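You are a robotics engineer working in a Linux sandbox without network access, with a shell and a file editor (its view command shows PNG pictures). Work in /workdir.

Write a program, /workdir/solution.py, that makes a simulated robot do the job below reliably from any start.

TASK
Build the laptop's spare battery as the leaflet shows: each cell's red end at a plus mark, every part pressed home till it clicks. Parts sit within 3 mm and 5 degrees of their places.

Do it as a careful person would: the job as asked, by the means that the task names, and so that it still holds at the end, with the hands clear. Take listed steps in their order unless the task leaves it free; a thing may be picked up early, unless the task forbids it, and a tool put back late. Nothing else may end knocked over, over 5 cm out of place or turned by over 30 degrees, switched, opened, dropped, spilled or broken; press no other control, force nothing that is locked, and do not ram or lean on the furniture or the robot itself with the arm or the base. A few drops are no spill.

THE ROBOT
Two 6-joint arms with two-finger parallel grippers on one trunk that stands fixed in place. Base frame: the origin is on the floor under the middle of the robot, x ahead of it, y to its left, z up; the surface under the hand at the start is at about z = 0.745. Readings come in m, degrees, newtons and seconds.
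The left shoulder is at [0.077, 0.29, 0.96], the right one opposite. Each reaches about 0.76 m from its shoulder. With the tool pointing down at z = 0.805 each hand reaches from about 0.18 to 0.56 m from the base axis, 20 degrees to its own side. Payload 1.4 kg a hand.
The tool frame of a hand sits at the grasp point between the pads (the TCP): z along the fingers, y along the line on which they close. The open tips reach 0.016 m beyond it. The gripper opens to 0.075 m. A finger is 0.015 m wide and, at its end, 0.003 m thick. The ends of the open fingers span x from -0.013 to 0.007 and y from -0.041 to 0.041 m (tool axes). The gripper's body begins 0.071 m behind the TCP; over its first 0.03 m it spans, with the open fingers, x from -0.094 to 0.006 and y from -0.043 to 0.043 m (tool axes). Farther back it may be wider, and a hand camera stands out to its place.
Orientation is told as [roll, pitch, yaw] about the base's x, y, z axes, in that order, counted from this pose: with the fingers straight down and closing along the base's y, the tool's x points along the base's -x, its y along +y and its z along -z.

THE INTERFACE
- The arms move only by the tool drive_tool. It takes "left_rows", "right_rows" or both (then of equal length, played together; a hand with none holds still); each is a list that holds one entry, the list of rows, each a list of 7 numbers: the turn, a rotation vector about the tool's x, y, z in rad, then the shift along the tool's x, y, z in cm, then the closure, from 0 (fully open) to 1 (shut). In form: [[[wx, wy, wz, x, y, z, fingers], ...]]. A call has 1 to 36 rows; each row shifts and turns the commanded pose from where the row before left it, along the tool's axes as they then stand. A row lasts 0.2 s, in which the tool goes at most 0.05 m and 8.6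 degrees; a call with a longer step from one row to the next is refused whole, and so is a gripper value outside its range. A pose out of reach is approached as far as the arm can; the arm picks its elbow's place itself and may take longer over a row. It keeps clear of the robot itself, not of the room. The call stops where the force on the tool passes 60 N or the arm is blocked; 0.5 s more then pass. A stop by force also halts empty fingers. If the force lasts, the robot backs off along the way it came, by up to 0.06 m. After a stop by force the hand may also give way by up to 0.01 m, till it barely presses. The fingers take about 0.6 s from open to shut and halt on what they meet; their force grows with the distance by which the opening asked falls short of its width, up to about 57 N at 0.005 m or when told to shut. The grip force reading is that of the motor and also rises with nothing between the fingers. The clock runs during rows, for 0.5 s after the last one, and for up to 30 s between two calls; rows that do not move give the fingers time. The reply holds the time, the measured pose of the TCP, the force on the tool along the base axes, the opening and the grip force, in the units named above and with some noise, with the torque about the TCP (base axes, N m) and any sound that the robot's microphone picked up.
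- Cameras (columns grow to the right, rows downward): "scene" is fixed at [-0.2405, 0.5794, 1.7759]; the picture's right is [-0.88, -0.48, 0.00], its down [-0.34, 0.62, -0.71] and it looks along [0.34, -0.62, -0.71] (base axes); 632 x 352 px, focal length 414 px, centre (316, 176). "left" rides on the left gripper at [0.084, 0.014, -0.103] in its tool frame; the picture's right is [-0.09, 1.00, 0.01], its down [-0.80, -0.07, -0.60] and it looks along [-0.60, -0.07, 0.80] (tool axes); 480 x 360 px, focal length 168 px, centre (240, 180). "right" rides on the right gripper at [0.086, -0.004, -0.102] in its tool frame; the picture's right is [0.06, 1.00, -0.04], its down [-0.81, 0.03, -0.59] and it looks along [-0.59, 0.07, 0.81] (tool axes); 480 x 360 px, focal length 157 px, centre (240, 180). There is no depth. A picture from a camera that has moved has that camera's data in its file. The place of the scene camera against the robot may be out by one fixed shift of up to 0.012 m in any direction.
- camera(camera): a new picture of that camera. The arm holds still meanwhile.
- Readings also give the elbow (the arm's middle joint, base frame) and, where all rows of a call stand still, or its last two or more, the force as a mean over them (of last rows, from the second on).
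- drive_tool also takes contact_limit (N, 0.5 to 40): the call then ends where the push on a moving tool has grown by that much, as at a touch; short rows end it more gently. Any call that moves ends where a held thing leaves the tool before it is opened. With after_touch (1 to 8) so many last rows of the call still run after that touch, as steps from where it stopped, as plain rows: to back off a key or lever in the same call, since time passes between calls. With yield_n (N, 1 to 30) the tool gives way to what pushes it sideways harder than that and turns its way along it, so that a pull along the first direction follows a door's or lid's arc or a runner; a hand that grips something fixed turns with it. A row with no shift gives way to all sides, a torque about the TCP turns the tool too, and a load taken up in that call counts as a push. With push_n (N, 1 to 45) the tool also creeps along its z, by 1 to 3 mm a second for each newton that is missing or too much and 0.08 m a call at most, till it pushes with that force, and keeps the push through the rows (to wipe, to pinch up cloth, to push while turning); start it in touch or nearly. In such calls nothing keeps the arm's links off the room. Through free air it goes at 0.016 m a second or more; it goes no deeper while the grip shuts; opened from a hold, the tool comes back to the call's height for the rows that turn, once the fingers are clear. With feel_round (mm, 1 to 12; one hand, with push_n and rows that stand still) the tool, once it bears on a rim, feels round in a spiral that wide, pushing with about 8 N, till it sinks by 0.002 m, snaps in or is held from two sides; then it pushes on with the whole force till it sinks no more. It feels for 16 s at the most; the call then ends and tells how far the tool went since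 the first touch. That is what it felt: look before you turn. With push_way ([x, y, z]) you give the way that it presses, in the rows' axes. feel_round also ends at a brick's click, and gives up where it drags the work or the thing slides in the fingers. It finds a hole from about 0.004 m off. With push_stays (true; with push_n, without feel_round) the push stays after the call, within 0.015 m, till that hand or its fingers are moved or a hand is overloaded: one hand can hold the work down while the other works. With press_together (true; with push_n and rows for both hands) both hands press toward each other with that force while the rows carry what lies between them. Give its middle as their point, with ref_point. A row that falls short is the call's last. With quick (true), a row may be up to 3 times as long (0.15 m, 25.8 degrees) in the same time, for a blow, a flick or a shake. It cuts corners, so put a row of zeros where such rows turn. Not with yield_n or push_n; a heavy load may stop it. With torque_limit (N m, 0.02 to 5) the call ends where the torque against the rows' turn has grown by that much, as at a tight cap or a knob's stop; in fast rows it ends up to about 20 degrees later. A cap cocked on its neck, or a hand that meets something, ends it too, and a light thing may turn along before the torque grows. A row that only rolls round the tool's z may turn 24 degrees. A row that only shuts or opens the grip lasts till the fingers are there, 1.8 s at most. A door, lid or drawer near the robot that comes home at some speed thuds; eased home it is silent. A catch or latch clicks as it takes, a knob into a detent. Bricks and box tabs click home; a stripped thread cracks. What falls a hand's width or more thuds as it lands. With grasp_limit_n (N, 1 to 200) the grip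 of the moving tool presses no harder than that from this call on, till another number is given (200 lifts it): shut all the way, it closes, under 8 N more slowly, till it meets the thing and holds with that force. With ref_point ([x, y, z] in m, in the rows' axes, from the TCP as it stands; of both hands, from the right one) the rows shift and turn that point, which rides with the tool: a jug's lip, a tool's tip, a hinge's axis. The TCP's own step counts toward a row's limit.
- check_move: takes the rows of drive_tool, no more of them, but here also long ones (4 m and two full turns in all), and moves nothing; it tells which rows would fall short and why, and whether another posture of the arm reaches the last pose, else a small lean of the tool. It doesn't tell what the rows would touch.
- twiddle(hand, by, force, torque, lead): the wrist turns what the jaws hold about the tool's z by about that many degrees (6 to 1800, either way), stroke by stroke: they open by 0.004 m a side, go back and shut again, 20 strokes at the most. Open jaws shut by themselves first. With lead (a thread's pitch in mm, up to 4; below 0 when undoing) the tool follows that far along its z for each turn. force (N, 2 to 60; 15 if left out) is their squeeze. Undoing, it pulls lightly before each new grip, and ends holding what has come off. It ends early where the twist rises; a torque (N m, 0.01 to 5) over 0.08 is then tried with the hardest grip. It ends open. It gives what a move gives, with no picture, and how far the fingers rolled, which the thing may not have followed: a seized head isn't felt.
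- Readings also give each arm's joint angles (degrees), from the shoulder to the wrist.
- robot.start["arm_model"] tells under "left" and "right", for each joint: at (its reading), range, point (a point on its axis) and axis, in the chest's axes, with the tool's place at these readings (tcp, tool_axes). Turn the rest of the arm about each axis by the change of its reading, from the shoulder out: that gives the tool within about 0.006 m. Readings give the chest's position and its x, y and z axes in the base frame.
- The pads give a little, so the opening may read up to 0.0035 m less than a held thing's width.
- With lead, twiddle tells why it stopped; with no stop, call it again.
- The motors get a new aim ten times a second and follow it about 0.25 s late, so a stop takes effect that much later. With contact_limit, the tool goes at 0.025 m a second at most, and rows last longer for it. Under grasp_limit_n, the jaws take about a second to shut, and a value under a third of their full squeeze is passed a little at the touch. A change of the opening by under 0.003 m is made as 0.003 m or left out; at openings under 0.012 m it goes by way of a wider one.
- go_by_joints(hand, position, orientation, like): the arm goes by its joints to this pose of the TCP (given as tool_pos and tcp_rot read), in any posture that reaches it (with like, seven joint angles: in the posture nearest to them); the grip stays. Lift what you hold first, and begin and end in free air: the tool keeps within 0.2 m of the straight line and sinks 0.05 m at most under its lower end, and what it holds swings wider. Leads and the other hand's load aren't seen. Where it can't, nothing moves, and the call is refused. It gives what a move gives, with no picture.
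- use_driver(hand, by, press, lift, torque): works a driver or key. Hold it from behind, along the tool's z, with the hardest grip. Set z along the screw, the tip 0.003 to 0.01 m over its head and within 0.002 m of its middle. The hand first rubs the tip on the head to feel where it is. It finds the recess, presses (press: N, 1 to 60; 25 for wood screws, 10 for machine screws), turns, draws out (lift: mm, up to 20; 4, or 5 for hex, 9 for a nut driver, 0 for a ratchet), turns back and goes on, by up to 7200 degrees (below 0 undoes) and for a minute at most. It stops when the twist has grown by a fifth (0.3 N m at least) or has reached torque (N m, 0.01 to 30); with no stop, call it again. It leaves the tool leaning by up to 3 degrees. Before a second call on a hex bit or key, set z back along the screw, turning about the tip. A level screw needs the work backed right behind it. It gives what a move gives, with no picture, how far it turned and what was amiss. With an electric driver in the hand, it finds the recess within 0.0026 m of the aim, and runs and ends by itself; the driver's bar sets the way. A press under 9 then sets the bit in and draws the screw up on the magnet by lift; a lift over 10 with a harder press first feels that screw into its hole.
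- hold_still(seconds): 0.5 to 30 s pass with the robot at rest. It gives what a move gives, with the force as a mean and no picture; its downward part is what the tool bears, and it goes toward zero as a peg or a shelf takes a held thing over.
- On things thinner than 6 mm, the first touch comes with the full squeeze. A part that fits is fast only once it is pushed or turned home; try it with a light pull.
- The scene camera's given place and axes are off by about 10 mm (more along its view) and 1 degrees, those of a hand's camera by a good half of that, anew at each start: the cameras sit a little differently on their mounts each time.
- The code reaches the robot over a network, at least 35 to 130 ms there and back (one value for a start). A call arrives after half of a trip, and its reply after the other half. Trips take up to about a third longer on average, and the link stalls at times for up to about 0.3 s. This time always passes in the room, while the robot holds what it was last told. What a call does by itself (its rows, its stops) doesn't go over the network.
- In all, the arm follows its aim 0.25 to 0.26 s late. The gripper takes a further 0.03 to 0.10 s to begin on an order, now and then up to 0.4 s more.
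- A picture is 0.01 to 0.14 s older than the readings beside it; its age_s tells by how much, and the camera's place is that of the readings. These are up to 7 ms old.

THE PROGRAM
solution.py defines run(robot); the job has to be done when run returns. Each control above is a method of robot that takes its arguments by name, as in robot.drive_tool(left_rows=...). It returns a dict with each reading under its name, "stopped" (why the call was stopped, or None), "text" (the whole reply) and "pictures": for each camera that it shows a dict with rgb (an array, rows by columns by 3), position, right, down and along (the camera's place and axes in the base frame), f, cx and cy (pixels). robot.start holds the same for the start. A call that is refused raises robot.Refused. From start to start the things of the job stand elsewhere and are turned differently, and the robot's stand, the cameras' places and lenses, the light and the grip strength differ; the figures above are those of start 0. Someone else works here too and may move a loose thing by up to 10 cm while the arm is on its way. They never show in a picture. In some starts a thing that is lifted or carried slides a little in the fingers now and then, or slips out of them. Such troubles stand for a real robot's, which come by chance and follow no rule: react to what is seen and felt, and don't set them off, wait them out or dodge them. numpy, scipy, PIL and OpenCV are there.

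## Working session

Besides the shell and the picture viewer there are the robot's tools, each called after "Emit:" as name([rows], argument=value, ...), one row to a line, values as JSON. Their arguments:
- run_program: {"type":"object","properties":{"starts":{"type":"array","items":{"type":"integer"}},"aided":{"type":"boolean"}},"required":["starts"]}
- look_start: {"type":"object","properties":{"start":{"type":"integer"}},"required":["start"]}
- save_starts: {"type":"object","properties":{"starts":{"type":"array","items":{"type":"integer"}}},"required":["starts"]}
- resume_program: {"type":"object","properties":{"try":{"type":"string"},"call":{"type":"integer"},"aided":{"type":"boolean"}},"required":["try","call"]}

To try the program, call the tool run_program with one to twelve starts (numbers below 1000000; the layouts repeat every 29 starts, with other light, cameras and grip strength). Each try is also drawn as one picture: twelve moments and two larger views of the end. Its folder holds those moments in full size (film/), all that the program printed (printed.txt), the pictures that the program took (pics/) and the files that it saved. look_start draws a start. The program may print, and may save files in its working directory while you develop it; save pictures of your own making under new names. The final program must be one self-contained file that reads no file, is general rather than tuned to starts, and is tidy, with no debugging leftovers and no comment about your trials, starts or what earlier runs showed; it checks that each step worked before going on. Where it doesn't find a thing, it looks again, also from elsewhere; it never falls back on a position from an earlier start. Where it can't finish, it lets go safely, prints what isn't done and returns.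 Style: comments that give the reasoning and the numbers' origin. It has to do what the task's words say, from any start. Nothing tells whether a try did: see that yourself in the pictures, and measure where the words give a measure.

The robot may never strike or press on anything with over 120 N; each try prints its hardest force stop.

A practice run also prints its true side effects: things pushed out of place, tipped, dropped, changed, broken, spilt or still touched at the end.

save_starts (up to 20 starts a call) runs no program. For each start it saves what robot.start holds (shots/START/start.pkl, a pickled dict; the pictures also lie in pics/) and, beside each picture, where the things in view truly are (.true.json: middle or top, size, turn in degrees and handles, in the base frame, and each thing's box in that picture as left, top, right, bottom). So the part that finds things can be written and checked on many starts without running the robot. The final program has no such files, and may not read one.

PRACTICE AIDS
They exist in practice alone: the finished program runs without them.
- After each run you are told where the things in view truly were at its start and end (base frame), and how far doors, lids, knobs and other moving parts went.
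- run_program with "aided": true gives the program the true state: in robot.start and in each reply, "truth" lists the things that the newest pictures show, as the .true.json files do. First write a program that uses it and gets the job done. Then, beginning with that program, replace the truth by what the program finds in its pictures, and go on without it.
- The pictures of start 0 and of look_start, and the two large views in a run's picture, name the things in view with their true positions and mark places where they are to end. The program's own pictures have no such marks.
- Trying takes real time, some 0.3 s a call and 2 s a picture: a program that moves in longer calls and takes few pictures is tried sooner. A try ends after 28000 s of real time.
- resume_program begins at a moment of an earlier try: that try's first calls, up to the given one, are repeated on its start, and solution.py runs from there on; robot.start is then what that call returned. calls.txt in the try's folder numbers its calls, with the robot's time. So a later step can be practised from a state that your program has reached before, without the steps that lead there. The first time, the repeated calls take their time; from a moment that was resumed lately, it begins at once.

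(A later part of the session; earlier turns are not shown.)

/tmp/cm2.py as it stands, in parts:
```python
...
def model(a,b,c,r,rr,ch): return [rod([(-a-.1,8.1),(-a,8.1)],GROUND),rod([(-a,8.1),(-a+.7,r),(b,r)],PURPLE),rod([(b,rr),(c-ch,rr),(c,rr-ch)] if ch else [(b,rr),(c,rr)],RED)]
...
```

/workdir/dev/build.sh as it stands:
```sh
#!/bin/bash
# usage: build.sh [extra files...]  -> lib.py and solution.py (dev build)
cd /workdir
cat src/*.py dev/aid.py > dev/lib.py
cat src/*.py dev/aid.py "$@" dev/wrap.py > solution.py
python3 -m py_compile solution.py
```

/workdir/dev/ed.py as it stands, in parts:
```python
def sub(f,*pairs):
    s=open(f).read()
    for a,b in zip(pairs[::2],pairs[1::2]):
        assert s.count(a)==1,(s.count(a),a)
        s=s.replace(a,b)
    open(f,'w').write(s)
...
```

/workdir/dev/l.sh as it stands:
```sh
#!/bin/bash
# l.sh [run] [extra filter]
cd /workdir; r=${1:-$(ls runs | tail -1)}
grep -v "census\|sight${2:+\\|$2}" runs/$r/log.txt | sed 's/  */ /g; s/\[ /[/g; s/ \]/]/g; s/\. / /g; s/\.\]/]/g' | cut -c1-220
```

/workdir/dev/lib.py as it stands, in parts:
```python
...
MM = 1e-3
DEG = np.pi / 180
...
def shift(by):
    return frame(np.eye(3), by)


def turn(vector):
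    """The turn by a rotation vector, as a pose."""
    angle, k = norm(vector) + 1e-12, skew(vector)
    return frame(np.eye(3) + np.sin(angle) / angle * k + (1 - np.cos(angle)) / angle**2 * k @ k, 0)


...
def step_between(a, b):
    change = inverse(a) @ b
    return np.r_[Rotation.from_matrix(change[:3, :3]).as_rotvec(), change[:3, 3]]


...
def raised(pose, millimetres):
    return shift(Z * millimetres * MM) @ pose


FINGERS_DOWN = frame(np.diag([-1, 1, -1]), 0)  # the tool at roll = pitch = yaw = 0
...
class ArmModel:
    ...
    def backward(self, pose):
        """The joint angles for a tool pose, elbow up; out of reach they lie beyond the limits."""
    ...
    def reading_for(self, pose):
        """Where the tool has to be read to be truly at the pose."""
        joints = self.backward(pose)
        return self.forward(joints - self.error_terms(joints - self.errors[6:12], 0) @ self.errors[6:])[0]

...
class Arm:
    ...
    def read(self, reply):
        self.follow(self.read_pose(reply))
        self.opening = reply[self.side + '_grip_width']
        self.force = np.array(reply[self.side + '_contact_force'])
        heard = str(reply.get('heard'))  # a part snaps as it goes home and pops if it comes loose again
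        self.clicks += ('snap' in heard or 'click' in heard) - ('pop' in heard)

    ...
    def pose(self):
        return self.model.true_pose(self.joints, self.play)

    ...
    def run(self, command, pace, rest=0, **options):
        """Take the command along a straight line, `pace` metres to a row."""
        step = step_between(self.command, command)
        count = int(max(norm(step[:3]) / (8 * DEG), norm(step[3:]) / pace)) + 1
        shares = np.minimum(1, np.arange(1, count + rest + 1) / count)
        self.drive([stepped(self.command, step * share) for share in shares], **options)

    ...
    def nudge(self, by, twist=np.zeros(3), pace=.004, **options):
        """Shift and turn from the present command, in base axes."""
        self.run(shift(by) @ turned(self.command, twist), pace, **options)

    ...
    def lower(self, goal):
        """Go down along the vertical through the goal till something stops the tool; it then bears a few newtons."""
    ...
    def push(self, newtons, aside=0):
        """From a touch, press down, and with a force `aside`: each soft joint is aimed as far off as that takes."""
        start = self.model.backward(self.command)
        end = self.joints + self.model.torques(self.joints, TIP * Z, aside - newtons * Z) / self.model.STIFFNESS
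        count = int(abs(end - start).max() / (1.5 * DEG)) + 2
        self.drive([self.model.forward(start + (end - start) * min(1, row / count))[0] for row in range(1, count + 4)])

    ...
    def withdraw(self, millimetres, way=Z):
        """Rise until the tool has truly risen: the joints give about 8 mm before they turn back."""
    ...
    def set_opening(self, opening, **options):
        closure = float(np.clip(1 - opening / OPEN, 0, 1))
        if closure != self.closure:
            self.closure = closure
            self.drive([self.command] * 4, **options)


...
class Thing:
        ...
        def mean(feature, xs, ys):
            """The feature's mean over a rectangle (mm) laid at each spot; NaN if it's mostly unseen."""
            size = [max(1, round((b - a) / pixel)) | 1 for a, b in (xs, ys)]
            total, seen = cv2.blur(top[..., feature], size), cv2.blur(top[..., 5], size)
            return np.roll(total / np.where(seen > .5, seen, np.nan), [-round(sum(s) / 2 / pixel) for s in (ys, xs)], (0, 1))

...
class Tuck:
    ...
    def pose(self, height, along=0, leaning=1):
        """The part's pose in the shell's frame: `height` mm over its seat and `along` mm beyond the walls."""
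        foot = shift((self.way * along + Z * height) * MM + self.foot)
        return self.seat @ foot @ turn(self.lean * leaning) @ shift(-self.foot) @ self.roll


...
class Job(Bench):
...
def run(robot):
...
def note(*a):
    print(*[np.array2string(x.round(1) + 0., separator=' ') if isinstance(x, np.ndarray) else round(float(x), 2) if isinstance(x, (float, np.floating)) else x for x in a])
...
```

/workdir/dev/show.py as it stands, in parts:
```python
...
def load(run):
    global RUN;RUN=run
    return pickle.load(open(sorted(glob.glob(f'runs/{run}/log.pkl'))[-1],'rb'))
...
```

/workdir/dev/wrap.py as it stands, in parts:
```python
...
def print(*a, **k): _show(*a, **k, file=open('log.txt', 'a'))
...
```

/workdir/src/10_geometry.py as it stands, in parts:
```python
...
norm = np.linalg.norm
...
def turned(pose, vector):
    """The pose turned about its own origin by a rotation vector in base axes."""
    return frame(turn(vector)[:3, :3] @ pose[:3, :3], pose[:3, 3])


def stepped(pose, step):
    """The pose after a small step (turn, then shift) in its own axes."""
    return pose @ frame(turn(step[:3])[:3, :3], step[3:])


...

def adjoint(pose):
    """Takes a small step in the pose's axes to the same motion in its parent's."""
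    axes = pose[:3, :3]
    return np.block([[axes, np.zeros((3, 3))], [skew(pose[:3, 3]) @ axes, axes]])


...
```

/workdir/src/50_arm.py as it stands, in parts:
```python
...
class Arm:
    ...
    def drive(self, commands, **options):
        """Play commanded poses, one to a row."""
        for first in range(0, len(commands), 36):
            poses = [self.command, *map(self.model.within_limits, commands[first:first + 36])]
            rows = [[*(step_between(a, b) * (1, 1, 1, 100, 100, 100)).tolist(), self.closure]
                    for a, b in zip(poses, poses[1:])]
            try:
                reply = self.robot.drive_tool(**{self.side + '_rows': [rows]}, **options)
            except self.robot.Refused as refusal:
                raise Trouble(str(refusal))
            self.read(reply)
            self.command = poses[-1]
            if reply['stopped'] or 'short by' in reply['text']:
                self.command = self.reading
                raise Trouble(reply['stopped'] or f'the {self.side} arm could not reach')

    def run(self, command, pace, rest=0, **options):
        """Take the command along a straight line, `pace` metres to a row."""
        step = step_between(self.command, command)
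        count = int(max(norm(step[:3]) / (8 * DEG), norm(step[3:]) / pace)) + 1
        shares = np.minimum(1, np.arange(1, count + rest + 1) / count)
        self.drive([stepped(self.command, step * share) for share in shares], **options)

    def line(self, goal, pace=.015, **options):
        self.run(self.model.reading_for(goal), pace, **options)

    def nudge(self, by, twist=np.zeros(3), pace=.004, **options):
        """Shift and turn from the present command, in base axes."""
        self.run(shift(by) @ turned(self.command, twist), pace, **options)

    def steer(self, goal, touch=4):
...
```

```bash
cd /workdir && cat > dev/x_sync.py <<'E'
def experiment(robot):
    job = Job(robot); arm = job.arms[1]
    def show(tag): note(tag, (arm.model.backward(arm.command) - arm.joints) / DEG, step_between(arm.reading, arm.command) / U, arm.force)
    def probe(tag):
        d = []
        for dz, dy, sp in ((.05, .05, 20), (-.05, -.05, -20), (-.03, -.05, -20), (.03, .05, 20)):
            arm.nudge(np.array([dz, dy, dz]), np.array([.5, .5, 1]) * sp * DEG, pace=.02); d.append((arm.model.backward(arm.command) - arm.joints) / DEG)
        note(tag, 'mean', np.mean(d, 0))
    def sync(pose):
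        rot = Rotation.from_matrix((pose @ FINGERS_DOWN)[:3, :3]).as_euler('xyz', degrees=True)
        r = robot.go_by_joints(hand='right', position=pose[:3, 3].tolist(), orientation=rot.tolist())
        note(r['text'][-300:], r['time']); arm.read(r); arm.command = pose; show('synced')
    home = shift([.3, -.16, .88]) @ turn(20 * DEG * Y) @ FINGERS_DOWN
    arm.set_opening(0); arm.run(home, .03); probe('clean')
    sync(home); probe('clean synced')
    arm.run(raised(home, -90), .02); arm.lower(raised(home, -130)); show('touch')
    try:
        for f in (12, 22, 32, 42, 52, 62, 72): arm.push(f); show(f)
    except Trouble as t: note(t)
    arm.withdraw(90); probe('after stop')
    note(robot.last['time'])
    sync(raised(arm.reading, 10)); probe('after sync')
    # out of reach
    r = robot.drive_tool(right_rows=[[[0, 0, 0, -4, 0, 0, 1]] * 12]); note(r['text'][-400:]); arm.read(r); note(arm.reading[:3, 3] / MM)
    r = robot.drive_tool(right_rows=[[[0, 0, 0, 4, 0, 0, 1]] * 5]); arm.read(r); note(arm.reading[:3, 3] / MM)
    sync(raised(arm.reading, 10)); probe('after sync')
E
dev/build.sh dev/x_sync.py
```

```text
(no output)
```

Emit:
run_program(starts=[0], aided=true)

```text
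start 0: the program ran to its end; ended at 3 s after 3 calls; force stops 0; side effects: none; picture: runs/037_start0/film.png
truly, at the start (base frame, m): battery cell middle [0.326, 0.294, 0.765], turned 86.0 degrees; battery cell middle [0.411, 0.298, 0.765], turned 105.0 degrees; battery cell middle [0.522, 0.273, 0.765], turned -19.0 degrees; battery cell middle [0.319, 0.205, 0.765], turned 86.0 degrees; battery cell middle [0.403, 0.188, 0.765], turned -115.0 degrees; battery cell middle [0.489, 0.172, 0.765], turned 0.0 degrees; guard board middle [0.375, -0.304, 0.764], turned 49.0 degrees; battery connector middle [0.265, -0.253, 0.763], turned 106.0 degrees; battery lid middle [0.447, -0.357, 0.765], turned -84.0 degrees; battery shell middle [0.414, -0.024, 0.769], turned -94.0 degrees; teal battery work board middle [0.375, -0.024, 0.753], turned -94.0 degrees; battery leaflet middle [0.715, -0.085, 0.878], turned -85.0 degrees
truly, at the end (base frame, m): battery cell middle [0.326, 0.294, 0.765], turned 86.0 degrees; battery cell middle [0.411, 0.298, 0.765], turned 105.0 degrees; battery cell middle [0.522, 0.273, 0.765], turned -19.0 degrees; battery cell middle [0.319, 0.205, 0.765], turned 86.0 degrees; battery cell middle [0.403, 0.188, 0.765], turned -115.0 degrees; battery cell middle [0.489, 0.172, 0.765], turned 0.0 degrees; guard board middle [0.375, -0.304, 0.764], turned 49.0 degrees; battery connector middle [0.265, -0.253, 0.763], turned 106.0 degrees; battery lid middle [0.447, -0.357, 0.765], turned -84.0 degrees; teal battery work board middle [0.375, -0.024, 0.753], turned -94.0 degrees; battery shell middle [0.414, -0.024, 0.769], turned -94.0 degrees; battery leaflet middle [0.715, -0.085, 0.878], turned -85.0 degrees
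ine 660, in drive
    raise Trouble(str(refusal))
<run_path>.Trouble: row 5 steps farther than a row can; nothing moved
```

```bash
cd /workdir && cat dev/ed.py && python3 - <<'E'
from dev.ed import *
sub('src/50_arm.py','''        """Play commanded poses, one to a row."""
        for first in range(0, len(commands), 36):
            poses = [self.command, *map(self.model.within_limits, commands[first:first + 36])]
''','''        """Play commanded poses, one to a row where a row (8.6 degrees, 0.05 m) is long enough."""
        path = [self.command]
        for command in map(self.model.within_limits, commands):
            path += straight(path[-1], command, 8.5 * DEG, .049)
        for first in range(0, len(path) - 1, 36):
            poses = path[first:first + 37]
''')
sub('src/50_arm.py','''    def run(self, command, pace, rest=0, **options):
        """Take the command along a straight line, `pace` metres to a row."""
        step = step_between(self.command, command)
        count = int(max(norm(step[:3]) / (8 * DEG), norm(step[3:]) / pace)) + 1
        shares = np.minimum(1, np.arange(1, count + rest + 1) / count)
        self.drive([stepped(self.command, step * share) for share in shares], **options)

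    def line(self, goal, pace=.015, **options):
        self.run(self.model.reading_for(goal), pace, **options)

    def nudge(self, by, twist=np.zeros(3), pace=.004, **options):
        """Shift and turn from the present command, in base axes."""
        self.run(shift(by) @ turned(self.command, twist), pace, **options)
''','''    def line(self, goal):
        self.drive(straight(self.command, self.model.reading_for(goal), 8 * DEG, .015))

    def nudge(self, by, twist=np.zeros(3), pace=.004):
        """Shift and turn from the present command, in base axes, by `pace` metres to a row."""
        self.drive(straight(self.command, shift(by) @ turned(self.command, twist), 8 * DEG, pace))
''')
sub('src/10_geometry.py','''def adjoint(pose):''','''def straight(start, end, angle, length):
    """Poses on the way to the end, no farther apart than that angle and length."""
    step = step_between(start, end)
    count = int(max(norm(step[:3]) / angle, norm(step[3:]) / length)) + 1
    return [stepped(start, step * (n + 1) / count) for n in range(count)]


def adjoint(pose):''')
E
grep -n "\.run(\|\.line(\|\.nudge(" src/*.py | cut -c1-150
sed -i 's/arm.run(home, .03)/arm.line(home)/; s/arm.run(raised(home, -90), .02)/arm.line(raised(home, -90))/' dev/x_sync.py; dev/build.sh dev/x_sync.py
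```

```text
def sub(f,*pairs):
    s=open(f).read()
    for a,b in zip(pairs[::2],pairs[1::2]):
        assert s.count(a)==1,(s.count(a),a)
        s=s.replace(a,b)
    open(f,'w').write(s)
def between(f,a,b,new):
    s=open(f).read();i=s.index(a);j=s.index(b,i+1) if b else len(s)
    open(f,'w').write(s[:i]+new+s[j:])
src/50_arm.py:110:        self.nudge(by * (.6, .6, by[2] < 0 and self.force[2] < touch), twist * .6)
src/50_arm.py:143:            self.nudge(-np.cross(twist, TIP * self.pose[:3, 2]), twist, pace=.0005)
src/50_arm.py:152:                self.nudge(way * max(top - self.pose[2, 3], 4 * MM), pace=.008)
src/50_arm.py:158:                self.nudge(1.5 * MM * Z)
src/80_job.py:279:            arm.line(above)
```

Emit:
run_program(starts=[0], aided=true)

```text
start 0: the program ran to its end; ended at 64 s after 44 calls; force stops 0; side effects: none; picture: runs/038_start0/film.png
truly, at the start (base frame, m): battery cell middle [0.326, 0.294, 0.765], turned 86.0 degrees; battery cell middle [0.411, 0.298, 0.765], turned 105.0 degrees; battery cell middle [0.522, 0.273, 0.765], turned -19.0 degrees; battery cell middle [0.319, 0.205, 0.765], turned 86.0 degrees; battery cell middle [0.403, 0.188, 0.765], turned -115.0 degrees; battery cell middle [0.489, 0.172, 0.765], turned 0.0 degrees; guard board middle [0.375, -0.304, 0.764], turned 49.0 degrees; battery connector middle [0.265, -0.253, 0.763], turned 106.0 degrees; battery lid middle [0.447, -0.357, 0.765], turned -84.0 degrees; battery shell middle [0.414, -0.024, 0.769], turned -94.0 degrees; teal battery work board middle [0.375, -0.024, 0.753], turned -94.0 degrees; battery leaflet middle [0.715, -0.085, 0.878], turned -85.0 degrees
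truly, at the end (base frame, m): battery cell middle [0.326, 0.294, 0.765], turned 86.0 degrees; battery cell middle [0.41, 0.298, 0.765], turned 105.0 degrees; battery cell middle [0.523, 0.274, 0.765], turned -19.0 degrees; battery cell middle [0.319, 0.205, 0.765], turned 86.0 degrees; battery cell middle [0.402, 0.188, 0.765], turned -115.0 degrees; battery cell middle [0.489, 0.172, 0.765], turned 0.0 degrees; guard board middle [0.375, -0.304, 0.764], turned 49.0 degrees; battery connector middle [0.265, -0.253, 0.763], turned 104.0 degrees; battery lid middle [0.447, -0.357, 0.765], turned -84.0 degrees; teal battery work board middle [0.375, -0.024, 0.753], turned -94.0 degrees; battery shell middle [0.414, -0.024, 0.769], turned -94.0 degrees; battery leaflet middle [0.715, -0.085, 0.878], turned -85.0 degrees
```

```bash
cd /workdir && dev/l.sh | cut -c1-300
```

```text
clean mean [0.2 0.2 -0.3 0.1 0 0.1]
[2.8, 0.8, -1.2]
right_moment: [-0.02, -0.03, 0.05]
right_grip_width: 0.0
right_grasp_force: 43.4
right_joint angles: [22.9, 31.2, 0.0, 95.4, 72.4, 82.9, 21.5]
right_elbow: [0.204, -0.2391, 1.1861]
chest position: [-0.0, 0.0002, 0.9599]
chest axes: [[1.0, 0.0, 0.0], [0.0, 1.0, 0.0], [0.0, 0.0, 1.0]] 11.0
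synced [-0.4 -0.2 -0.5 0.4 -0.4 -0.2] [-0.6 -0.2 0.1 -1.2 0 -3.5] [2.8 0.8 -1.2]
clean synced mean [0 0.1 -0.4 0.2 -0.1 0.1]
touch [0.1 1.4 0.6 -1.8 -0.1 0.1] [0.1 0.2 0 -1.5 0.1 10.6] [-0.5 -1.3 5.1]
12 [0 2.1 0.7 -7.8 2.4 0] [0.4 -5.5 -0.6 -26.3 0.4 18.3] [-2.6 -0.3 10.9]
22 [-0.1 4 1 -14.4 4.5 -0.1] [0.8 -10.3 -0.8 -49.5 0.3 32.1] [-0.7 -1 22.9]
32 [-0.1 5.8 1.5 -21 6.7 -0.1] [1.3 -15.1 -0.9 -71.1 0.4 44.8] [-1.5 0 32.8]
42 [0 7.1 2.1 -27.4 8.8 0] [1.5 -20.1 -0.8 -91.8 1.8 52.5] [-2.3 -1.6 40.8]
 [26] ['stopped in row 5 (right hand): the arm was blocked (hand on something outside); the commanded pose is now the measured one']
stopped in row 5 (right hand): the arm was blocked (hand on something outside); the commanded pose is now the measured one
after stop mean [-0.5 1.4 -4.3 7.1 -2.3 0.2]
47.3
]
right_moment: [0.03, -0.03, 0.0]
right_grip_width: 0.0
right_grasp_force: 43.0
right_joint angles: [27.1, 30.2, 0.0, 97.6, 48.5, 90.6, 22.0]
right_elbow: [0.1961, -0.2301, 1.1878]
chest position: [-0.0, 0.0002, 0.9599]
chest axes: [[1.0, 0.0, 0.0], [0.0, 1.0, 0.0], [0.0, 0.0, 1.0]]
stops so far: 1 48.1
synced [0 -0.4 -0.4 0.4 -0.1 0] [-0.3 -0.4 0 -1.8 1.1 -4.2] [-0.3 -0.2 -0.7]
after sync mean [0.1 -0.1 0.1 -0.1 0.1 0.1]
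 [38] ['right hand out of reach, approached as far as the arm can: row 4 (row 4: joint 4 at its end (1 is at the shoulder); short by 0.016 m and 0.0 degrees)']
4, 0.0, 16.2, 85.7, 90.5, 16.4]
right_elbow: [0.313, -0.201, 1.0401]
right hand out of reach, approached as far as the arm can: row 4 (row 4: joint 4 at its end (1 is at the shoulder); short by 0.016 m and 0.0 degrees)
right joints allow a turn about the tool's z of: [0.0, -140.0]
chest position: [-0.0, 0.0002, 0.9599]
chest axes: [[1.0, 0.0, 0.0], [0.0, 1.0, 0.0], [0.0, 0.0, 1.0]]
stops so far: 1
[518.6 -108.4 862.5]
[319.6 -126.4 842]
]
right_moment: [-0.01, -0.01, 0.0]
right_grip_width: 0.0
right_grasp_force: 44.0
right_joint angles: [30.5, 19.9, 0.0, 111.3, 45.0, 90.4, 25.2]
right_elbow: [0.1551, -0.244, 1.208]
chest position: [-0.0, 0.0002, 0.9599]
chest axes: [[1.0, 0.0, 0.0], [0.0, 1.0, 0.0], [0.0, 0.0, 1.0]]
stops so far: 1 58.5
synced [0.1 -0.4 -0.1 0 0.1 0] [-0.2 -0.6 0 -1.9 1 -2.6] [0.5 -0.6 -0.9]
after sync mean [0 0 -0.1 -0.1 0 0]
cpu 0 None
```

```bash
cd /workdir && for s in 2 5 6 7 8 9; do echo -n "$s: "; grep " watch .* connector\| watch .* guard" runs/036_start$s/log.txt | sed 's/ board//' | awk '{printf "%s %s %s %s | ", $2,substr($3,1,1),$4,$5}'; echo; done; python3 - <<'E'
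import pickle
d=pickle.load(open('/workdir/shots/0/start.pkl','rb'));print([k for k in d])
E
for s in 2 5 6 9; do echo "--- $s"; dev/l.sh 036_start$s " watch\|  z \| held\| grip\|  dip\|  over" | awk '/===== guard/{f=1} f' | cut -c1-130; done
```

```text
2: 561 g 0.58 0.0 | 564 g 0.59 0.08 | 595 g 0.62 -0.03 | 598 g 0.81 -0.04 | 633 g 0.74 0.76 | 636 g 0.73 0.75 | 688 g 0.83 0.7 | 710 c 0.65 0.33 | 713 c 0.57 0.66 | 748 c 1.0 0.73 | 751 c 1.0 0.78 | 
5: 599 g 0.9 0.7 | 602 g 0.89 0.71 | 623 g 0.93 0.69 | 626 g 0.92 0.68 | 673 c 0.99 0.67 | 676 c 0.81 0.54 | 698 c 0.92 0.72 | 701 c 0.92 0.73 | 731 c 1.0 0.73 | 734 c 1.0 0.64 | 
6: 590 g 0.78 0.63 | 593 g 0.85 0.69 | 621 g 0.84 0.46 | 624 g 0.81 0.57 | 675 c 0.92 0.67 | 678 c 0.92 0.75 | 723 c 1.0 0.65 | 726 c 1.0 0.69 | 776 c 0.98 0.34 | 
7: 477 g 0.99 0.76 | 480 g 0.98 0.79 | 555 g 0.82 0.69 | 558 g 0.78 0.7 | 610 c 0.92 0.58 | 613 c 0.92 0.67 | 635 c 0.7 0.22 | 638 c 0.73 0.32 | 689 c 0.96 -0.02 | 692 c 0.87 -0.05 | 695 c 0.98 -0.0 | 751 c 1.0 -0.08 | 769 c 1.0 -0.1 | 790 c 0.6 0.03 | 793 c 0.68 -0.06 | 846 c 0.66 0.0 | 
8: 464 g 0.92 0.69 | 467 g 0.9 0.66 | 516 c 0.83 0.6 | 519 c 0.85 0.62 | 551 c 1.0 0.63 | 554 c 1.0 0.64 | 610 c 1.0 0.36 | 613 c 0.97 0.57 | 
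9: 542 g 0.84 0.65 | 545 g 0.94 0.76 | 595 c 0.97 0.74 | 598 c 0.99 0.72 | 637 c 0.81 0.5 | 640 c 0.85 0.67 | 
['stopped', 'text', 'time', 'left_tool_pos', 'left_tcp_rot', 'left_contact_force', 'left_moment', 'left_grip_width', 'left_grasp_force', 'left_joint angles', 'left_elbow', 'right_tool_pos', 'right_tcp_rot', 'right_contact_force', 'right_moment', 'right_grip_width', 'right_grasp_force', 'right_joint angles', 'right_elbow', 'chest position', 'chest axes', 'pictures', 'arm_model']
--- 2
===== guard board call 557 t 0
PLAN guard board 2.99 39.47 right [0 -1 0] 11.15 0 True
PLAN guard board 5.97 25.23 right [0 -1 0] -34.61 0 True
 identify 628 guard board [16.4 9.8 9.8 8.5] [0 0 1] [337 -147.6 772.1]
 identify 630 guard board [32.6 18 18 15.7] [0 0 1] [337.3 -147.4 771.5]
PLAN guard board 1.12 8.19 right [0 -1 0] 0.05 0 False
 drawn [-2.9 -3.4 6.6] [-0.1 -0.4 -0.4] TRUE [-2.1 0.9 6.8] yaw 0 tilt 14 sh 778 4
 low [-3.6 -3.6 4] [1.2 -0.9 5.3] TRUE [-1.3 -1.2 4.8] yaw 0 tilt 15 sh 778 0
 level [-0.1 -0.7 0 -3.3 -2.7 1.7] [-1 -0.7 4.3] TRUE [-1.1 0.8 2.8] yaw 0 tilt 5 sh 778 1
 push 12 [-1.7 0 11] TRUE [-1.2 -0.2 2.8] yaw 0 tilt 6 sh 778 2
 push 22 [-1.1 -1.1 19.4] TRUE [-1.2 -0.2 1.8] yaw 0 tilt 5 sh 778 1
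 push 32 [-1.2 -1.1 27.9] TRUE [-0.2 -0.3 1.8] yaw 0 tilt 4 sh 778 1
 push 42 [-1.4 -1.3 38.6] TRUE [-0.1 0.7 1.8] yaw -1 tilt 4 sh 778 1
 push 12 [-1.1 -1.8 11.2] TRUE [-0.1 0.7 1.8] yaw 0 tilt 3 sh 778 0
 push 22 [0.1 0.2 20.4] TRUE [-0.1 0.7 1.8] yaw 0 tilt 4 sh 778 0
 push 32 [0.3 -1.1 29.1] TRUE [-0.1 0.7 1.8] yaw 0 tilt 4 sh 778 1
 push 42 [-1.1 -1.1 38.5] TRUE [-1 1.8 1.8] yaw 0 tilt 5 sh 778 1
 push 52 [-3.4 -0.9 47.4] TRUE [-0 1.7 1.8] yaw -1 tilt 6 sh 778 2
 lies guard board [1.4 5 0.1 0.5 -0.2 1.2] TRUE [-0.1 0.7 2.8] yaw 0 tilt 5 sh 778 5
 touch -0.0 [0 -0.1 -0.1 0 -0.5 -1.2] TRUE [-0 1.7 2.8] yaw 0 tilt 4 sh 778 3
 push 12 [-1.3 -0.6 9.7] TRUE [-0.1 0.7 1.8] yaw 0 tilt 3 sh 778 0
 push 22 [-0.5 -0.5 20.5] TRUE [-0.1 0.7 1.8] yaw -1 tilt 4 sh 778 0
 push 32 [-1.4 -0.6 29.5] TRUE [-0.1 0.7 1.8] yaw -1 tilt 4 sh 778 0
 push 42 [-1.3 -1.3 38.7] TRUE [-0.1 0.7 1.8] yaw -1 tilt 3 sh 778 1
 [701] ['heard: snap']
 push 52 [-2.4 -2.4 48.5] TRUE [-0.1 0.7 0.8] yaw -1 tilt 1 sh 778 1
===== connector call 707 t 0
PLAN connector 7.52 20.04 right [0 1 0] -33.27 0 True
 identify 743 connector [15 9.2 9.2 9] [0 0 1] [336.8 -153.5 772.1]
 identify 745 connector [33 19.4 18.4 18.2] [0 0 1] [337.1 -153.8 772]
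PLAN connector 0.67 4.05 right [0 -1 0] 1.07 0 False
 drawn [-0.4 -3.8 7.2] [0.7 -2.7 -0.2] TRUE [0.5 -1.1 9.6] yaw 0 tilt 6 sh 778 4
 low [-1.8 -4.4 3] [-0.6 -2.6 6.5] TRUE [0.5 -1.1 5.6] yaw 0 tilt 6 sh 778 0
 level [-0.6 2.3 -0.1 -3.1 -2.7 0.9] [-1 -2.7 5] TRUE [-0.4 0 3.6] yaw 0 tilt 6 sh 778 0
 push 12 [-0.9 -6.5 10] TRUE [-0.4 0 3.6] yaw 0 tilt 6 sh 778 0
 [790] ['heard: snap']
 push 22 [0.8 -6.4 19.9] TRUE [-0.4 0 1.6] yaw 0 tilt 6 sh 778 0
===== lid call 797 t 0
PLAN lid 0.58 3.62 right [0 -1 0] 0.3 0 False
 drawn [0.6 2 5.2] [-1.9 0.3 4.7] TRUE [0.2 2 8.8] yaw 0 tilt 1 sh 778 0
 low [0.9 2.1 4.3] [-1.9 1.4 4] TRUE [0.2 2 8.8] yaw 0 tilt 1 sh 778 0
 level [-0.9 -0.1 -0.1 -0.7 1 1.8] [-1.8 -1.4 3.1] TRUE [0.2 2 4.8] yaw 0 tilt 3 sh 779 1
 [836] ['heard: snap']
 push 12 [-0.5 -1.8 9.1] TRUE [0 -0 0.8] yaw 0 tilt 4 sh 780 4
The battery is built: every part has clicked home.
cpu 130 call 842 t 1121
--- 5
===== guard board call 596 t 0
PLAN guard board 2.87 16.56 right [0 -1 0] 9.99 0 True
 identify 613 guard board [16.5 8.5 8.5 7.3] [0 0 1] [265 -436.6 763.1]
 identify 618 guard board [33 18.5 18.5 15.1] [0 0 1] [265.5 -437.2 763.2]
PLAN guard board 10.49 9.36 right [0 -1 0] -0.86 10 False
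 drawn [-4.7 -2.5 6] [1 -1.3 1] TRUE [-1.1 -0.4 7] yaw 1 tilt 13 sh 765 0
 low [-5.2 -2.4 2.4] [1.6 0 6.7] TRUE [-0.1 -0.3 3] yaw 1 tilt 12 sh 765 0
 level [0 -0.3 0 -4.4 -2.1 1.1] [1 0.3 4.4] TRUE [0.8 0.7 2] yaw 1 tilt 5 sh 765 0
 push 12 [0.5 1.4 11.2] TRUE [0.8 0.7 2] yaw 1 tilt 5 sh 765 0
 push 22 [0.2 -1.1 20.5] TRUE [0.8 0.7 1] yaw 1 tilt 3 sh 765 0
 push 32 [-1.4 -0.5 28.1] TRUE [0.8 0.7 1] yaw 1 tilt 3 sh 765 0
 [663] ['heard: snap']
 push 42 [-1.1 -2.5 38.7] TRUE [0.8 0.7 0] yaw 1 tilt 0 sh 765 0
===== connector call 669 t 0
PLAN connector 4.51 37.11 right [0 1 0] 23.59 0 True
PLAN connector 6.07 20.51 right [0 -1 0] 33.0 0 True
 identify 725 connector [16.3 10.7 8.5 8.3] [0 0 1] [281.6 -12.2 764.3]
 identify 728 connector [32.6 21.4 16.3 15.9] [0 0 1] [281.7 -11.9 765.3]
PLAN connector 0.97 4.14 right [0 -1 0] 0.8 0 False
 drawn [-0.3 -2.2 6.6] [1.8 -1.6 1.5] TRUE [0.9 -2.3 7.7] yaw 0 tilt 11 sh 765 0
 low [-1.8 -2.5 6.2] [0.8 -2.9 5.9] TRUE [0.9 -2.3 7.7] yaw 1 tilt 11 sh 765 0
 level [0.2 2.5 0.6 -3.2 -0.6 5.7] [0 -1.5 3.7] TRUE [0.8 -0.3 6.7] yaw 0 tilt 3 sh 765 0
 push 12 [0.1 -6.5 10.2] TRUE [0.8 -0.3 6.7] yaw 0 tilt 3 sh 765 0
 push 22 [-0.5 -6.3 18.5] TRUE [0.8 -0.3 4.7] yaw 0 tilt 3 sh 765 0
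 [768] ['heard: snap']
 push 32 [0.5 -7.1 27.1] TRUE [0.8 -0.3 -0.3] yaw 0 tilt 0 sh 765 0
===== lid call 774 t 0
PLAN lid 0.48 3.56 right [0 -1 0] 0.0 0 False
 drawn [1.2 0.8 3.5] [-0.3 2.5 0.9] TRUE [1.1 -0.9 5.1] yaw 0 tilt 4 sh 766 2
 low [1.9 1.5 -0.1] [-2.2 1.2 6.2] TRUE [0 0 2.1] yaw 0 tilt 4 sh 766 3
 level [-0.5 0.1 0.2 1.7 1.6 -0.7] [1.8 0.6 5.4] TRUE [-0.1 1 2.1] yaw 0 tilt 0 sh 765 0
 [817] ['heard: snap']
 push 12 [-1 -0.3 13] TRUE [0 0 1.1] yaw 0 tilt 0 sh 765 0
The battery is built: every part has clicked home.
cpu 136 call 823 t 1144
--- 6
===== guard board call 587 t 0
PLAN guard board 5.63 16.67 right [0 -1 0] 9.7 10 True
PLAN guard board 1.42 6.75 right [0 -1 0] -11.4 0 False
 drawn [-3.3 -4.9 3.3] [-0.2 -0.8 -0.4] TRUE [-0.9 0.1 5] yaw 0 tilt 11 sh 770 0
 low [-3.6 -5 0.7] [-2 -3.1 5] TRUE [0.1 -0.4 3] yaw -1 tilt 10 sh 770 0
 level [0.2 -0.3 -0.2 -2.8 -4.3 -0.6] [-0.1 -0.4 6] TRUE [1.1 0.6 2] yaw 0 tilt 3 sh 770 0
 push 12 [-0.2 -0.8 13] TRUE [1.1 0.6 2] yaw 0 tilt 2 sh 770 0
 push 22 [1 -0.4 21.7] TRUE [1.1 0.6 1] yaw 0 tilt 2 sh 770 0
 push 32 [-0.3 1.2 29.8] TRUE [0.1 0.6 1] yaw 0 tilt 2 sh 770 0
 [663] ['heard: snap']
 push 42 [-0.1 -1 41.9] TRUE [1.1 -0.4 0] yaw 0 tilt 0 sh 770 0
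===== connector call 670 t 0
PLAN connector 6.41 20.63 right [0 -1 0] 33.02 0 True
 identify 708 connector [6.7 6.7 5.2 5.1] [0 -1 0] [408.3 -234.4 771.2]
 identify 711 connector [8.9 8.8 8.1 7.8] [0 0 -1] [394 -252.6 773.2]
 identify 716 connector [13.8 9.4 8.5 8.4] [0 0 1] [274 20.2 765.6]
 identify 719 connector [26.9 18.4 15.5 15.4] [0 0 1] [274.6 19.9 766]
PLAN connector 0.93 4.14 right [0 -1 0] 0.0 0 False
 drawn [-1.6 -2.6 6.9] [1.4 -0.3 2.3] TRUE [1.9 -2.1 7.7] yaw 1 tilt 12 sh 770 0
 low [-2.3 -3 5.3] [-0.8 -2.5 6.1] TRUE [0.9 -2.1 6.7] yaw 1 tilt 12 sh 770 0
 level [0.1 2.6 0.1 -3.2 -1.7 3.7] [1.5 -2.3 6.9] TRUE [0.9 -1.1 4.7] yaw 0 tilt 5 sh 770 0
 push 12 [0.7 -6.4 12.6] TRUE [0.9 -1.1 3.7] yaw 0 tilt 5 sh 770 0
 push 22 [1.2 -5.4 23.1] TRUE [0.9 -1.1 3.7] yaw 0 tilt 5 sh 770 0
 push 32 [1.1 -4.3 31] TRUE [0.9 -1.1 3.7] yaw 0 tilt 5 sh 770 0
 push 42 [0.3 -5.5 39.3] TRUE [0.9 -1.1 3.7] yaw 0 tilt 5 sh 770 0
 push 12 [0.5 -5.3 13.6] TRUE [0.9 -1.1 3.7] yaw 0 tilt 5 sh 770 0
 push 22 [0.3 -5.6 20.9] TRUE [0.9 -1.1 3.7] yaw 0 tilt 5 sh 770 0
 push 32 [0.6 -4.8 29.8] TRUE [0.9 -1.1 3.7] yaw 0 tilt 5 sh 770 0
 push 42 [-1.1 -5.8 39.6] TRUE [0.9 -1.1 3.7] yaw 0 tilt 5 sh 770 0
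 push 52 [1.3 -5.1 52.1] TRUE [0.9 -1.1 2.7] yaw 0 tilt 5 sh 770 0
 lies connector [0.9 3.6 -0.3 2.4 -0.3 7.3] TRUE [0.9 -1.1 3.7] yaw 0 tilt 5 sh 770 0
 touch -0.0 [0.1 -0.1 0 -0.7 -0.1 -4.1] TRUE [-0.1 -0.1 3.7] yaw 0 tilt 1 sh 770 0
 [786] ['heard: snap']
 push 12 [0.5 0.3 11.8] TRUE [-0.1 -0.1 0.7] yaw 0 tilt 0 sh 770 0
===== lid call 792 t 0
PLAN lid 7.14 4.45 right [0 -1 0] 9.45 -20 False
TROUBLE 812 the fingers did not close on the lid
PLAN lid 0.62 12.54 right [0 1 0] 1.46 0 True
PLAN lid 0.97 3.58 right [0 -1 0] 0.0 0 False
 drawn [1.7 1.2 4.1] [-1.8 -0.7 -0.8] TRUE [-0 0 5.1] yaw 0 tilt 4 sh 771 2
 low [2 2 2.1] [-2.5 -0.8 5] TRUE [-0 0 4.1] yaw 0 tilt 4 sh 771 3
 level [-0.1 0.5 0 1.1 2.4 -0.1] [0 0.6 5.8] TRUE [-0 0 3.1] yaw 0 tilt 0 sh 770 0
 push 12 [0 -0.1 11.8] TRUE [-0 0 2.1] yaw 0 tilt 0 sh 770 0
 push 22 [0.4 1.5 23.6] TRUE [-0 0 2.1] yaw 0 tilt 0 sh 770 0
 push 32 [0.9 0.2 30.1] TRUE [-0 0 2.1] yaw 0 tilt 0 sh 770 0
 [884] ['heard: snap']
 push 42 [0.8 -0.5 40.7] TRUE [-0 0 1.1] yaw 0 tilt 0 sh 770 0
The battery is built: every part has clicked home.
cpu 128 call 891 t 1236
--- 9
===== guard board call 539 t 0
PLAN guard board 1.25 9.29 right [0 1 0] 10.36 0 False
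 drawn [-2.6 -1 4.9] [-0.1 -1.4 1.6] TRUE [-0.8 -0.1 5.8] yaw -1 tilt 11 sh 767 1
 low [-7.8 -4.9 1.5] [-0.3 -4.1 7.4] TRUE [0.3 0.7 2.8] yaw 0 tilt 9 sh 767 0
 level [0.3 -0.4 0 -6.9 -4.4 -0.3] [-0.2 -0.5 3.7] TRUE [0.4 -0.3 0.8] yaw 0 tilt 3 sh 767 3
 push 12 [-0.4 0.5 11.9] TRUE [0.3 0.7 0.8] yaw 0 tilt 3 sh 767 5
 push 22 [0.7 0.5 20.7] TRUE [0.3 0.7 0.8] yaw 0 tilt 3 sh 767 5
 push 32 [0.2 1.5 28.1] TRUE [0.3 0.7 -0.2] yaw 0 tilt 3 sh 767 5
 push 42 [-1.2 1.6 38.3] TRUE [0.3 0.7 -0.2] yaw 0 tilt 4 sh 767 5
 [582] ['heard: snap']
===== connector call 590 t 0
PLAN connector 13.57 20.35 right [0 1 0] -33.01 -20 True
 identify 631 connector [15.5 11.7 10 9.1] [0 0 1] [299.4 -314.8 761.5]
 identify 634 connector [31.2 22.7 17.5 17.1] [0 0 1] [299.5 -314.6 762]
PLAN connector 0.93 4.01 right [0 -1 0] -1.15 0 False
 drawn [-1.8 -3.6 7] [-0.1 -0.9 -0.4] TRUE [0.6 -3 8.6] yaw 0 tilt 11 sh 767 0
 low [-3.7 -3.8 4.7] [1.8 -0.8 7.1] TRUE [0.5 -2 6.6] yaw 0 tilt 11 sh 767 1
 level [-0.1 2.9 0.2 -4.8 -1.9 2.4] [-1.8 -1.3 4.9] TRUE [0.5 0 3.6] yaw 0 tilt 4 sh 768 5
 push 12 [-1.6 -4.2 8.8] TRUE [0.3 1 0.6] yaw 0 tilt 4 sh 768 5
 [676] ['heard: snap']
 push 22 [-0.1 -4.4 20.8] TRUE [0.3 1 -0.4] yaw 1 tilt 4 sh 767 5
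===== lid call 682 t 0
PLAN lid 0.55 12.18 right [0 1 0] 0.1 0 True
PLAN lid 0.81 3.54 right [0 -1 0] 0.0 0 False
 drawn [0.7 0.6 4.1] [1.8 3.4 1.6] TRUE [0 -0 5.8] yaw 0 tilt 2 sh 767 1
 low [1.4 1.4 1.5] [-1.1 1.1 4.1] TRUE [1 0.1 3.8] yaw 0 tilt 3 sh 767 2
 level [-0.6 0 0.1 0.5 2 0.5] [-1.5 -1.2 3.8] TRUE [-1.1 0.9 3.8] yaw -1 tilt 2 sh 767 1
 push 12 [-0.8 -0.5 10.2] TRUE [-0 0 1.8] yaw -1 tilt 2 sh 767 2
 [756] ['heard: snap']
 push 22 [-0.5 -1.5 21.2] TRUE [0 0 0.8] yaw 0 tilt 2 sh 767 2
The battery is built: every part has clicked home.
cpu 107 call 762 t 1029
```

View /workdir/runs/036_start9/film.png

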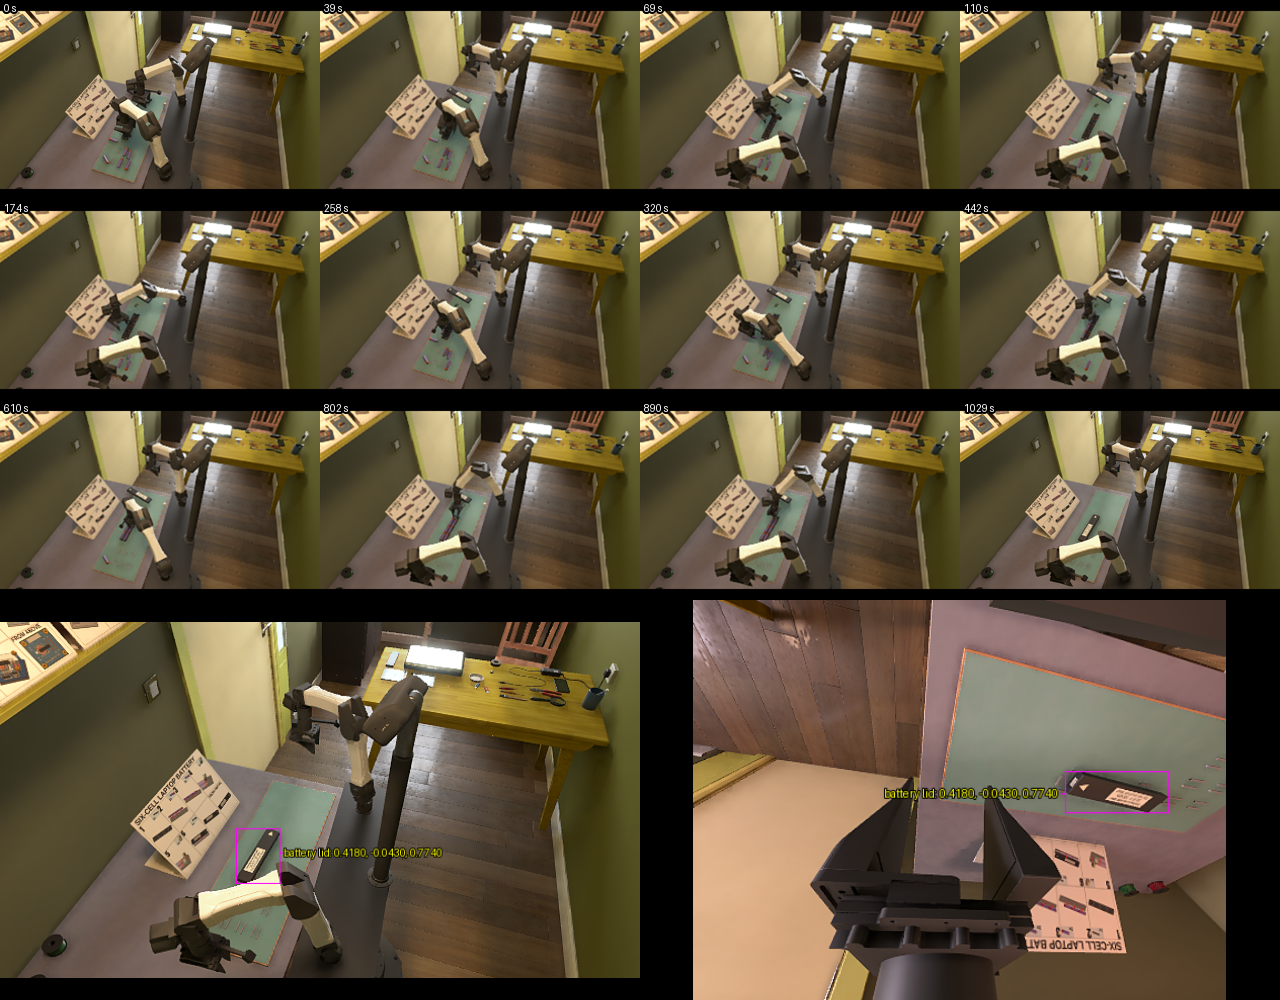

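```bash
cd /workdir && cat runs/03[36]_start*/log.txt | grep " watch .* \(cell\|lid\)" | awk '$4>.55 && $5<.6 {print $2,$3,$4,$5}' | tr '\n' ';'; echo; for s in 2 6; do echo "--- $s"; dev/l.sh 036_start$s " watch .* shell\|  z " | awk '/===== cell call (346|309)/{f=1} /===== cell call (461|490)/{f=0} f' | cut -c1-130; done;  dev/l.sh 036_start6 | grep -A8 "===== lid"
```

```text
332 cell 0.86 0.39;391 cell 0.87 0.36;394 cell 0.8 0.27;473 cell 0.91 0.56;454 cell 0.97 0.58;457 cell 0.96 0.55;
--- 2
===== cell call 346 t 0
PLAN cell 1.21 8.82 left [0 1 0] -9.88 0 False
 watch 349 cell 0.97 0.87 [0 -0.5 -0.1 1.4 -0.5 -1.2]
 watch 352 cell 0.96 0.74 [0 0.2 0.1 0.3 -0.2 0.4]
 grip 17.0 18.15 [0 0.1 0 1.4 0 1.3]
 held 360 0.84 0.85 0.84 0 [0 0.1 -0.3 0.2 0 0.1]
 held 364 0.82 0.84 0.85 0 [0 0.3 -0.1 -0.5 0.1 0.3]
 held 367 0.83 0.83 0.84 0 [0 0.1 0 0.1 0 0.1]
 over [-1 0 0] [9.8 -6.9 0.8 1.8 0.3 19.6] TRUE [-0.3 1.2 22.3] yaw 1 tilt 16 sh 778 5
 dip 12.97 [1.2 0.5 12.8] [-1.2 0.6 -0.6] TRUE [-0.3 1.2 15.3] yaw 0 tilt 16 sh 778 5
 drawn [-0.2 0.2 10.5] [1.8 -2.2 -0.3] TRUE [-1.4 0.2 12.3] yaw 0 tilt 17 sh 778 5
 low [-0.3 2.5 6.1] [1.6 -1.9 3.9] TRUE [-0.2 2.1 8.3] yaw 0 tilt 15 sh 778 5
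 level [10 0.2 -0.2 -0.1 2.1 5] [-0.2 -1.1 5.6] TRUE [-0.2 2.1 7.3] yaw 0 tilt 14 sh 778 5
 watch 398 cell 1.0 0.86 [0.9 -0.2 -0.5 1.9 -1 4.6]
 lies cell [1 -0.3 -0.1 1.3 0.9 10.2] TRUE [-1.2 2.2 8.3] yaw 0 tilt 4 sh 778 5
TROUBLE 398 the cell lies askew
PLAN cell 2.84 5.06 right [0 -1 0] 1.21 0 False
 watch 401 cell 0.99 0.86 [-0.5 0 -0.1 1.2 0.2 0.6]
 watch 404 cell 0.99 0.82 [-0.1 -0.4 -0.1 0.3 0.7 -0.3]
 grip 16.9 18.15 [-0.3 0.4 -0.4 0.7 0.8 2.1]
 held 414 0.68 0.9 0.9 1 [0 -1.1 -0.5 -1.3 0.4 -3.1]
 held 417 0.95 0.97 0.98 0 [0 0 -0.1 0 0 0.1]
 held 420 0.97 0.98 0.94 0 [0 -0.1 -0.1 0.1 0 0]
 over [1 0 0] [0.1 7.3 0.1 -2 0.9 20.8] TRUE [-2.2 2.3 21.3] yaw 0 tilt 8 sh 778 5
 dip 12.97 [-0.6 0.5 11.1] [0.1 0 -0.6] TRUE [-1.4 0.2 12.3] yaw 0 tilt 8 sh 778 5
 drawn [2.6 -0.8 8.4] [-1.1 -1.5 -0.8] TRUE [0.7 1.1 9.3] yaw 0 tilt 8 sh 778 5
 low [2.1 1.3 6.2] [3.1 2.7 2.3] TRUE [-0.3 1.2 7.3] yaw 1 tilt 3 sh 778 5
 level [-0.4 -0.3 0 1.7 1.1 5.5] [1.2 1.7 5.5] TRUE [-0.3 1.2 7.3] yaw 1 tilt 4 sh 778 4
 watch 447 cell 1.0 0.86 [0.7 0.7 0.7 3 0 2.6]
 lies cell [0.7 0.7 0.6 0.8 0.4 8.4] TRUE [-0.3 1.2 7.3] yaw 1 tilt 4 sh 778 5
 touch -0.0 [0.4 0 0.1 0.4 0.3 -6.1] TRUE [-0.3 1.2 7.3] yaw 1 tilt 4 sh 778 5
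 [456] ['heard: snap']
 push 12 [-0.2 -1.2 8.3] TRUE [0.5 -0.9 0.3] yaw 1 tilt 13 sh 778 0
--- 6
===== cell call 309 t 0
PLAN cell 3.7 3.83 left [0 1 0] -0.01 0 False
 watch 313 cell 1.0 0.93 [0 -0.5 0.9 -0.1 -0.8 -0.7]
 watch 316 cell 1.0 0.94 [0 -0.2 -0.1 0 0 0]
 grip 15.8 17.08 [0.1 0 0.2 0.5 0.3 0.7]
 held 325 0.12 0.16 0.16 0 [0 -1 0 2.5 0.1 0.5]
 [326] ['stopped in row 1 (left hand): the held thing left the tool; the commanded pose is now the measured one']
TROUBLE 326 stopped in row 1 (left hand): the held thing left the tool; the commanded pose is now the measured one
PLAN cell 2.05 4.06 left [0 1 0] 10.0 0 False
 watch 331 cell 0.13 0.24 [0 -0.1 -0.9 0.1 3.2 -1.4]
 watch 331 cell 0.13 0.24 [0 0 -0.8 -0.1 3.1 -0.5]
TROUBLE 331 the cell is not where it was
PLAN cell 1.25 4.09 left [0 1 0] -10.14 0 False
 watch 336 cell 0.96 0.92 [0 -0.7 -0.3 -1.3 -0.6 0.2]
 watch 339 cell 0.93 0.92 [0 -0.1 0 -0.1 -0.3 -0.2]
 grip 15.8 17.08 [0 -0.1 -0.1 0.1 0.5 0.7]
 held 346 0.85 0.85 0.85 0 [0 0.2 0 0.4 0.1 0.1]
 held 350 0.78 0.86 0.85 0 [0 0.2 -0.1 0.7 0 -0.4]
 held 353 0.82 0.85 0.82 0 [0 0.2 0 0.3 0.1 -0.2]
 over [1 0 0] [0 7.1 -0.3 -1.6 -0.2 22] TRUE [-0.6 23.3 0.4] yaw 1 tilt 9 sh 770 0
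 dip 12.74 [-3.2 -1 10.2] [-0.6 1.3 -0.5] TRUE [-3.2 -1.7 11.4] yaw 0 tilt 82 sh 770 0
 drawn [3 0 10] [1 -0.1 0.4] TRUE [0.6 0.8 11.4] yaw -1 tilt 82 sh 770 0
 low [3.6 -0.7 2.9] [0.2 -0.7 7.5] TRUE [-0.4 0.8 5.4] yaw -1 tilt 82 sh 770 0
 level [0.1 -0.2 0 3.2 -0.7 2.9] [-0.8 0.2 5.5] TRUE [-0.4 0.8 5.4] yaw -1 tilt 81 sh 770 0
 watch 381 cell 0.99 0.9 [-0.2 1.9 0.1 2.6 -1.7 -2.5]
 lies cell [0 1.9 -0.4 -0.3 0.1 3.3] TRUE [-0.4 -0.2 5.4] yaw -1 tilt 78 sh 770 0
 touch -0.0 [-0.1 0 0.1 -1.2 0.3 -3.1] TRUE [-0.4 -0.2 4.4] yaw -1 tilt 82 sh 770 0
 [393] ['heard: snap']
 push 12 [1.3 -0.6 8.1] TRUE [-0.4 -0.2 0.4] yaw -1 tilt 83 sh 770 0
===== cell call 398 t 0
PLAN cell 5.92 4.05 left [0 1 0] -1.12 -20 False
 watch 402 cell 0.88 0.89 [0 -0.6 -0.3 0.6 1.5 -0.5]
 watch 405 cell 0.92 0.89 [0 0.2 0 -0.3 0 0.5]
 grip 15.8 17.08 [0.5 -0.1 -0.1 0.2 -1.3 -0.4]
 [419] ['stopped in row 6 (left hand): the held thing left the tool; the commanded pose is now the measured one']
TROUBLE 419 stopped in row 6 (left hand): the held thing left the tool; the commanded pose is now the measured one
PLAN cell 8.82 4.46 left [0 1 0] 9.33 -10 False
 watch 424 cell 0.97 0.87 [0 -0.1 -0.3 -0.6 0.4 0.3]
 watch 427 cell 0.93 0.89 [0 0.3 0.1 -0.1 -0.2 0.2]
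 grip 15.8 17.08 [0 0.2 0.1 0.5 0 1]
 held 435 0.82 0.85 0.86 0 [0 0 0.2 -0.2 0 -0.1]
 held 438 0.94 0.95 0.96 0 [0 0.2 -0.1 0.1 0.2 0]
 held 441 0.97 0.97 0.97 0 [0 0.2 -0.1 0.1 0 -0.1]
 over [-1 0 0] [-0.1 -7 0 2.6 -1 18] TRUE [2.6 -1.2 19.4] yaw 0 tilt 173 sh 770 0
 dip 12.74 [2.5 1.2 13.2] [2.8 -3.1 -0.4] TRUE [1.6 -0.2 14.4] yaw 0 tilt 173 sh 770 0
 drawn [-3.1 0.1 7.7] [0.5 -0.4 -0.5] TRUE [-1.4 -0.2 9.4] yaw 0 tilt 173 sh 770 0
 low [-3.1 0.9 5.1] [-1.5 1.6 3.1] TRUE [-0.4 0.8 7.4] yaw 0 tilt 179 sh 770 0
 level [-0.1 -0.1 -0.1 -2.3 0.7 3.9] [-1.4 0.4 4.5] TRUE [-0.4 0.8 6.4] yaw 0 tilt 178 sh 770 0
 watch 473 cell 1.0 0.91 [-0.2 -0.5 -0.6 -2.4 3.3 -2.7]
 lies cell [-0.3 -0.3 0.4 1 0.3 3.2] TRUE [-1.2 0.5 6.4] yaw 0 tilt 178 sh 770 0
 touch 0.0 [-0.1 0 -0.1 0.1 0.8 -3.5] TRUE [-1.2 0.5 5.4] yaw 0 tilt 179 sh 770 0
 [485] ['heard: snap']
 push 12 [0.1 0 8.9] TRUE [-1.2 0.5 0.4] yaw 0 tilt 180 sh 770 0
===== lid call 792 t 0
PLAN lid 7.14 4.45 right [0 -1 0] 9.45 -20 False
 watch 796 lid 0.75 0.88 [0.2 0.2 0.1 -0.4 -0.4 -0.8]
 watch 799 lid 0.7 0.88 [0.4 0.1 -0.1 0.1 0 0.1]
 z 8.34
 grip 0.0 51.9 [0.1 1.6 -0.1 7.2 2 -13.3]
TROUBLE 812 the fingers did not close on the lid
PLAN lid 0.62 12.54 right [0 1 0] 1.46 0 True
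 watch 819 lid 0.73 0.93 [-0.4 -0.3 -0.4 1.5 0.8 -1.6]
```

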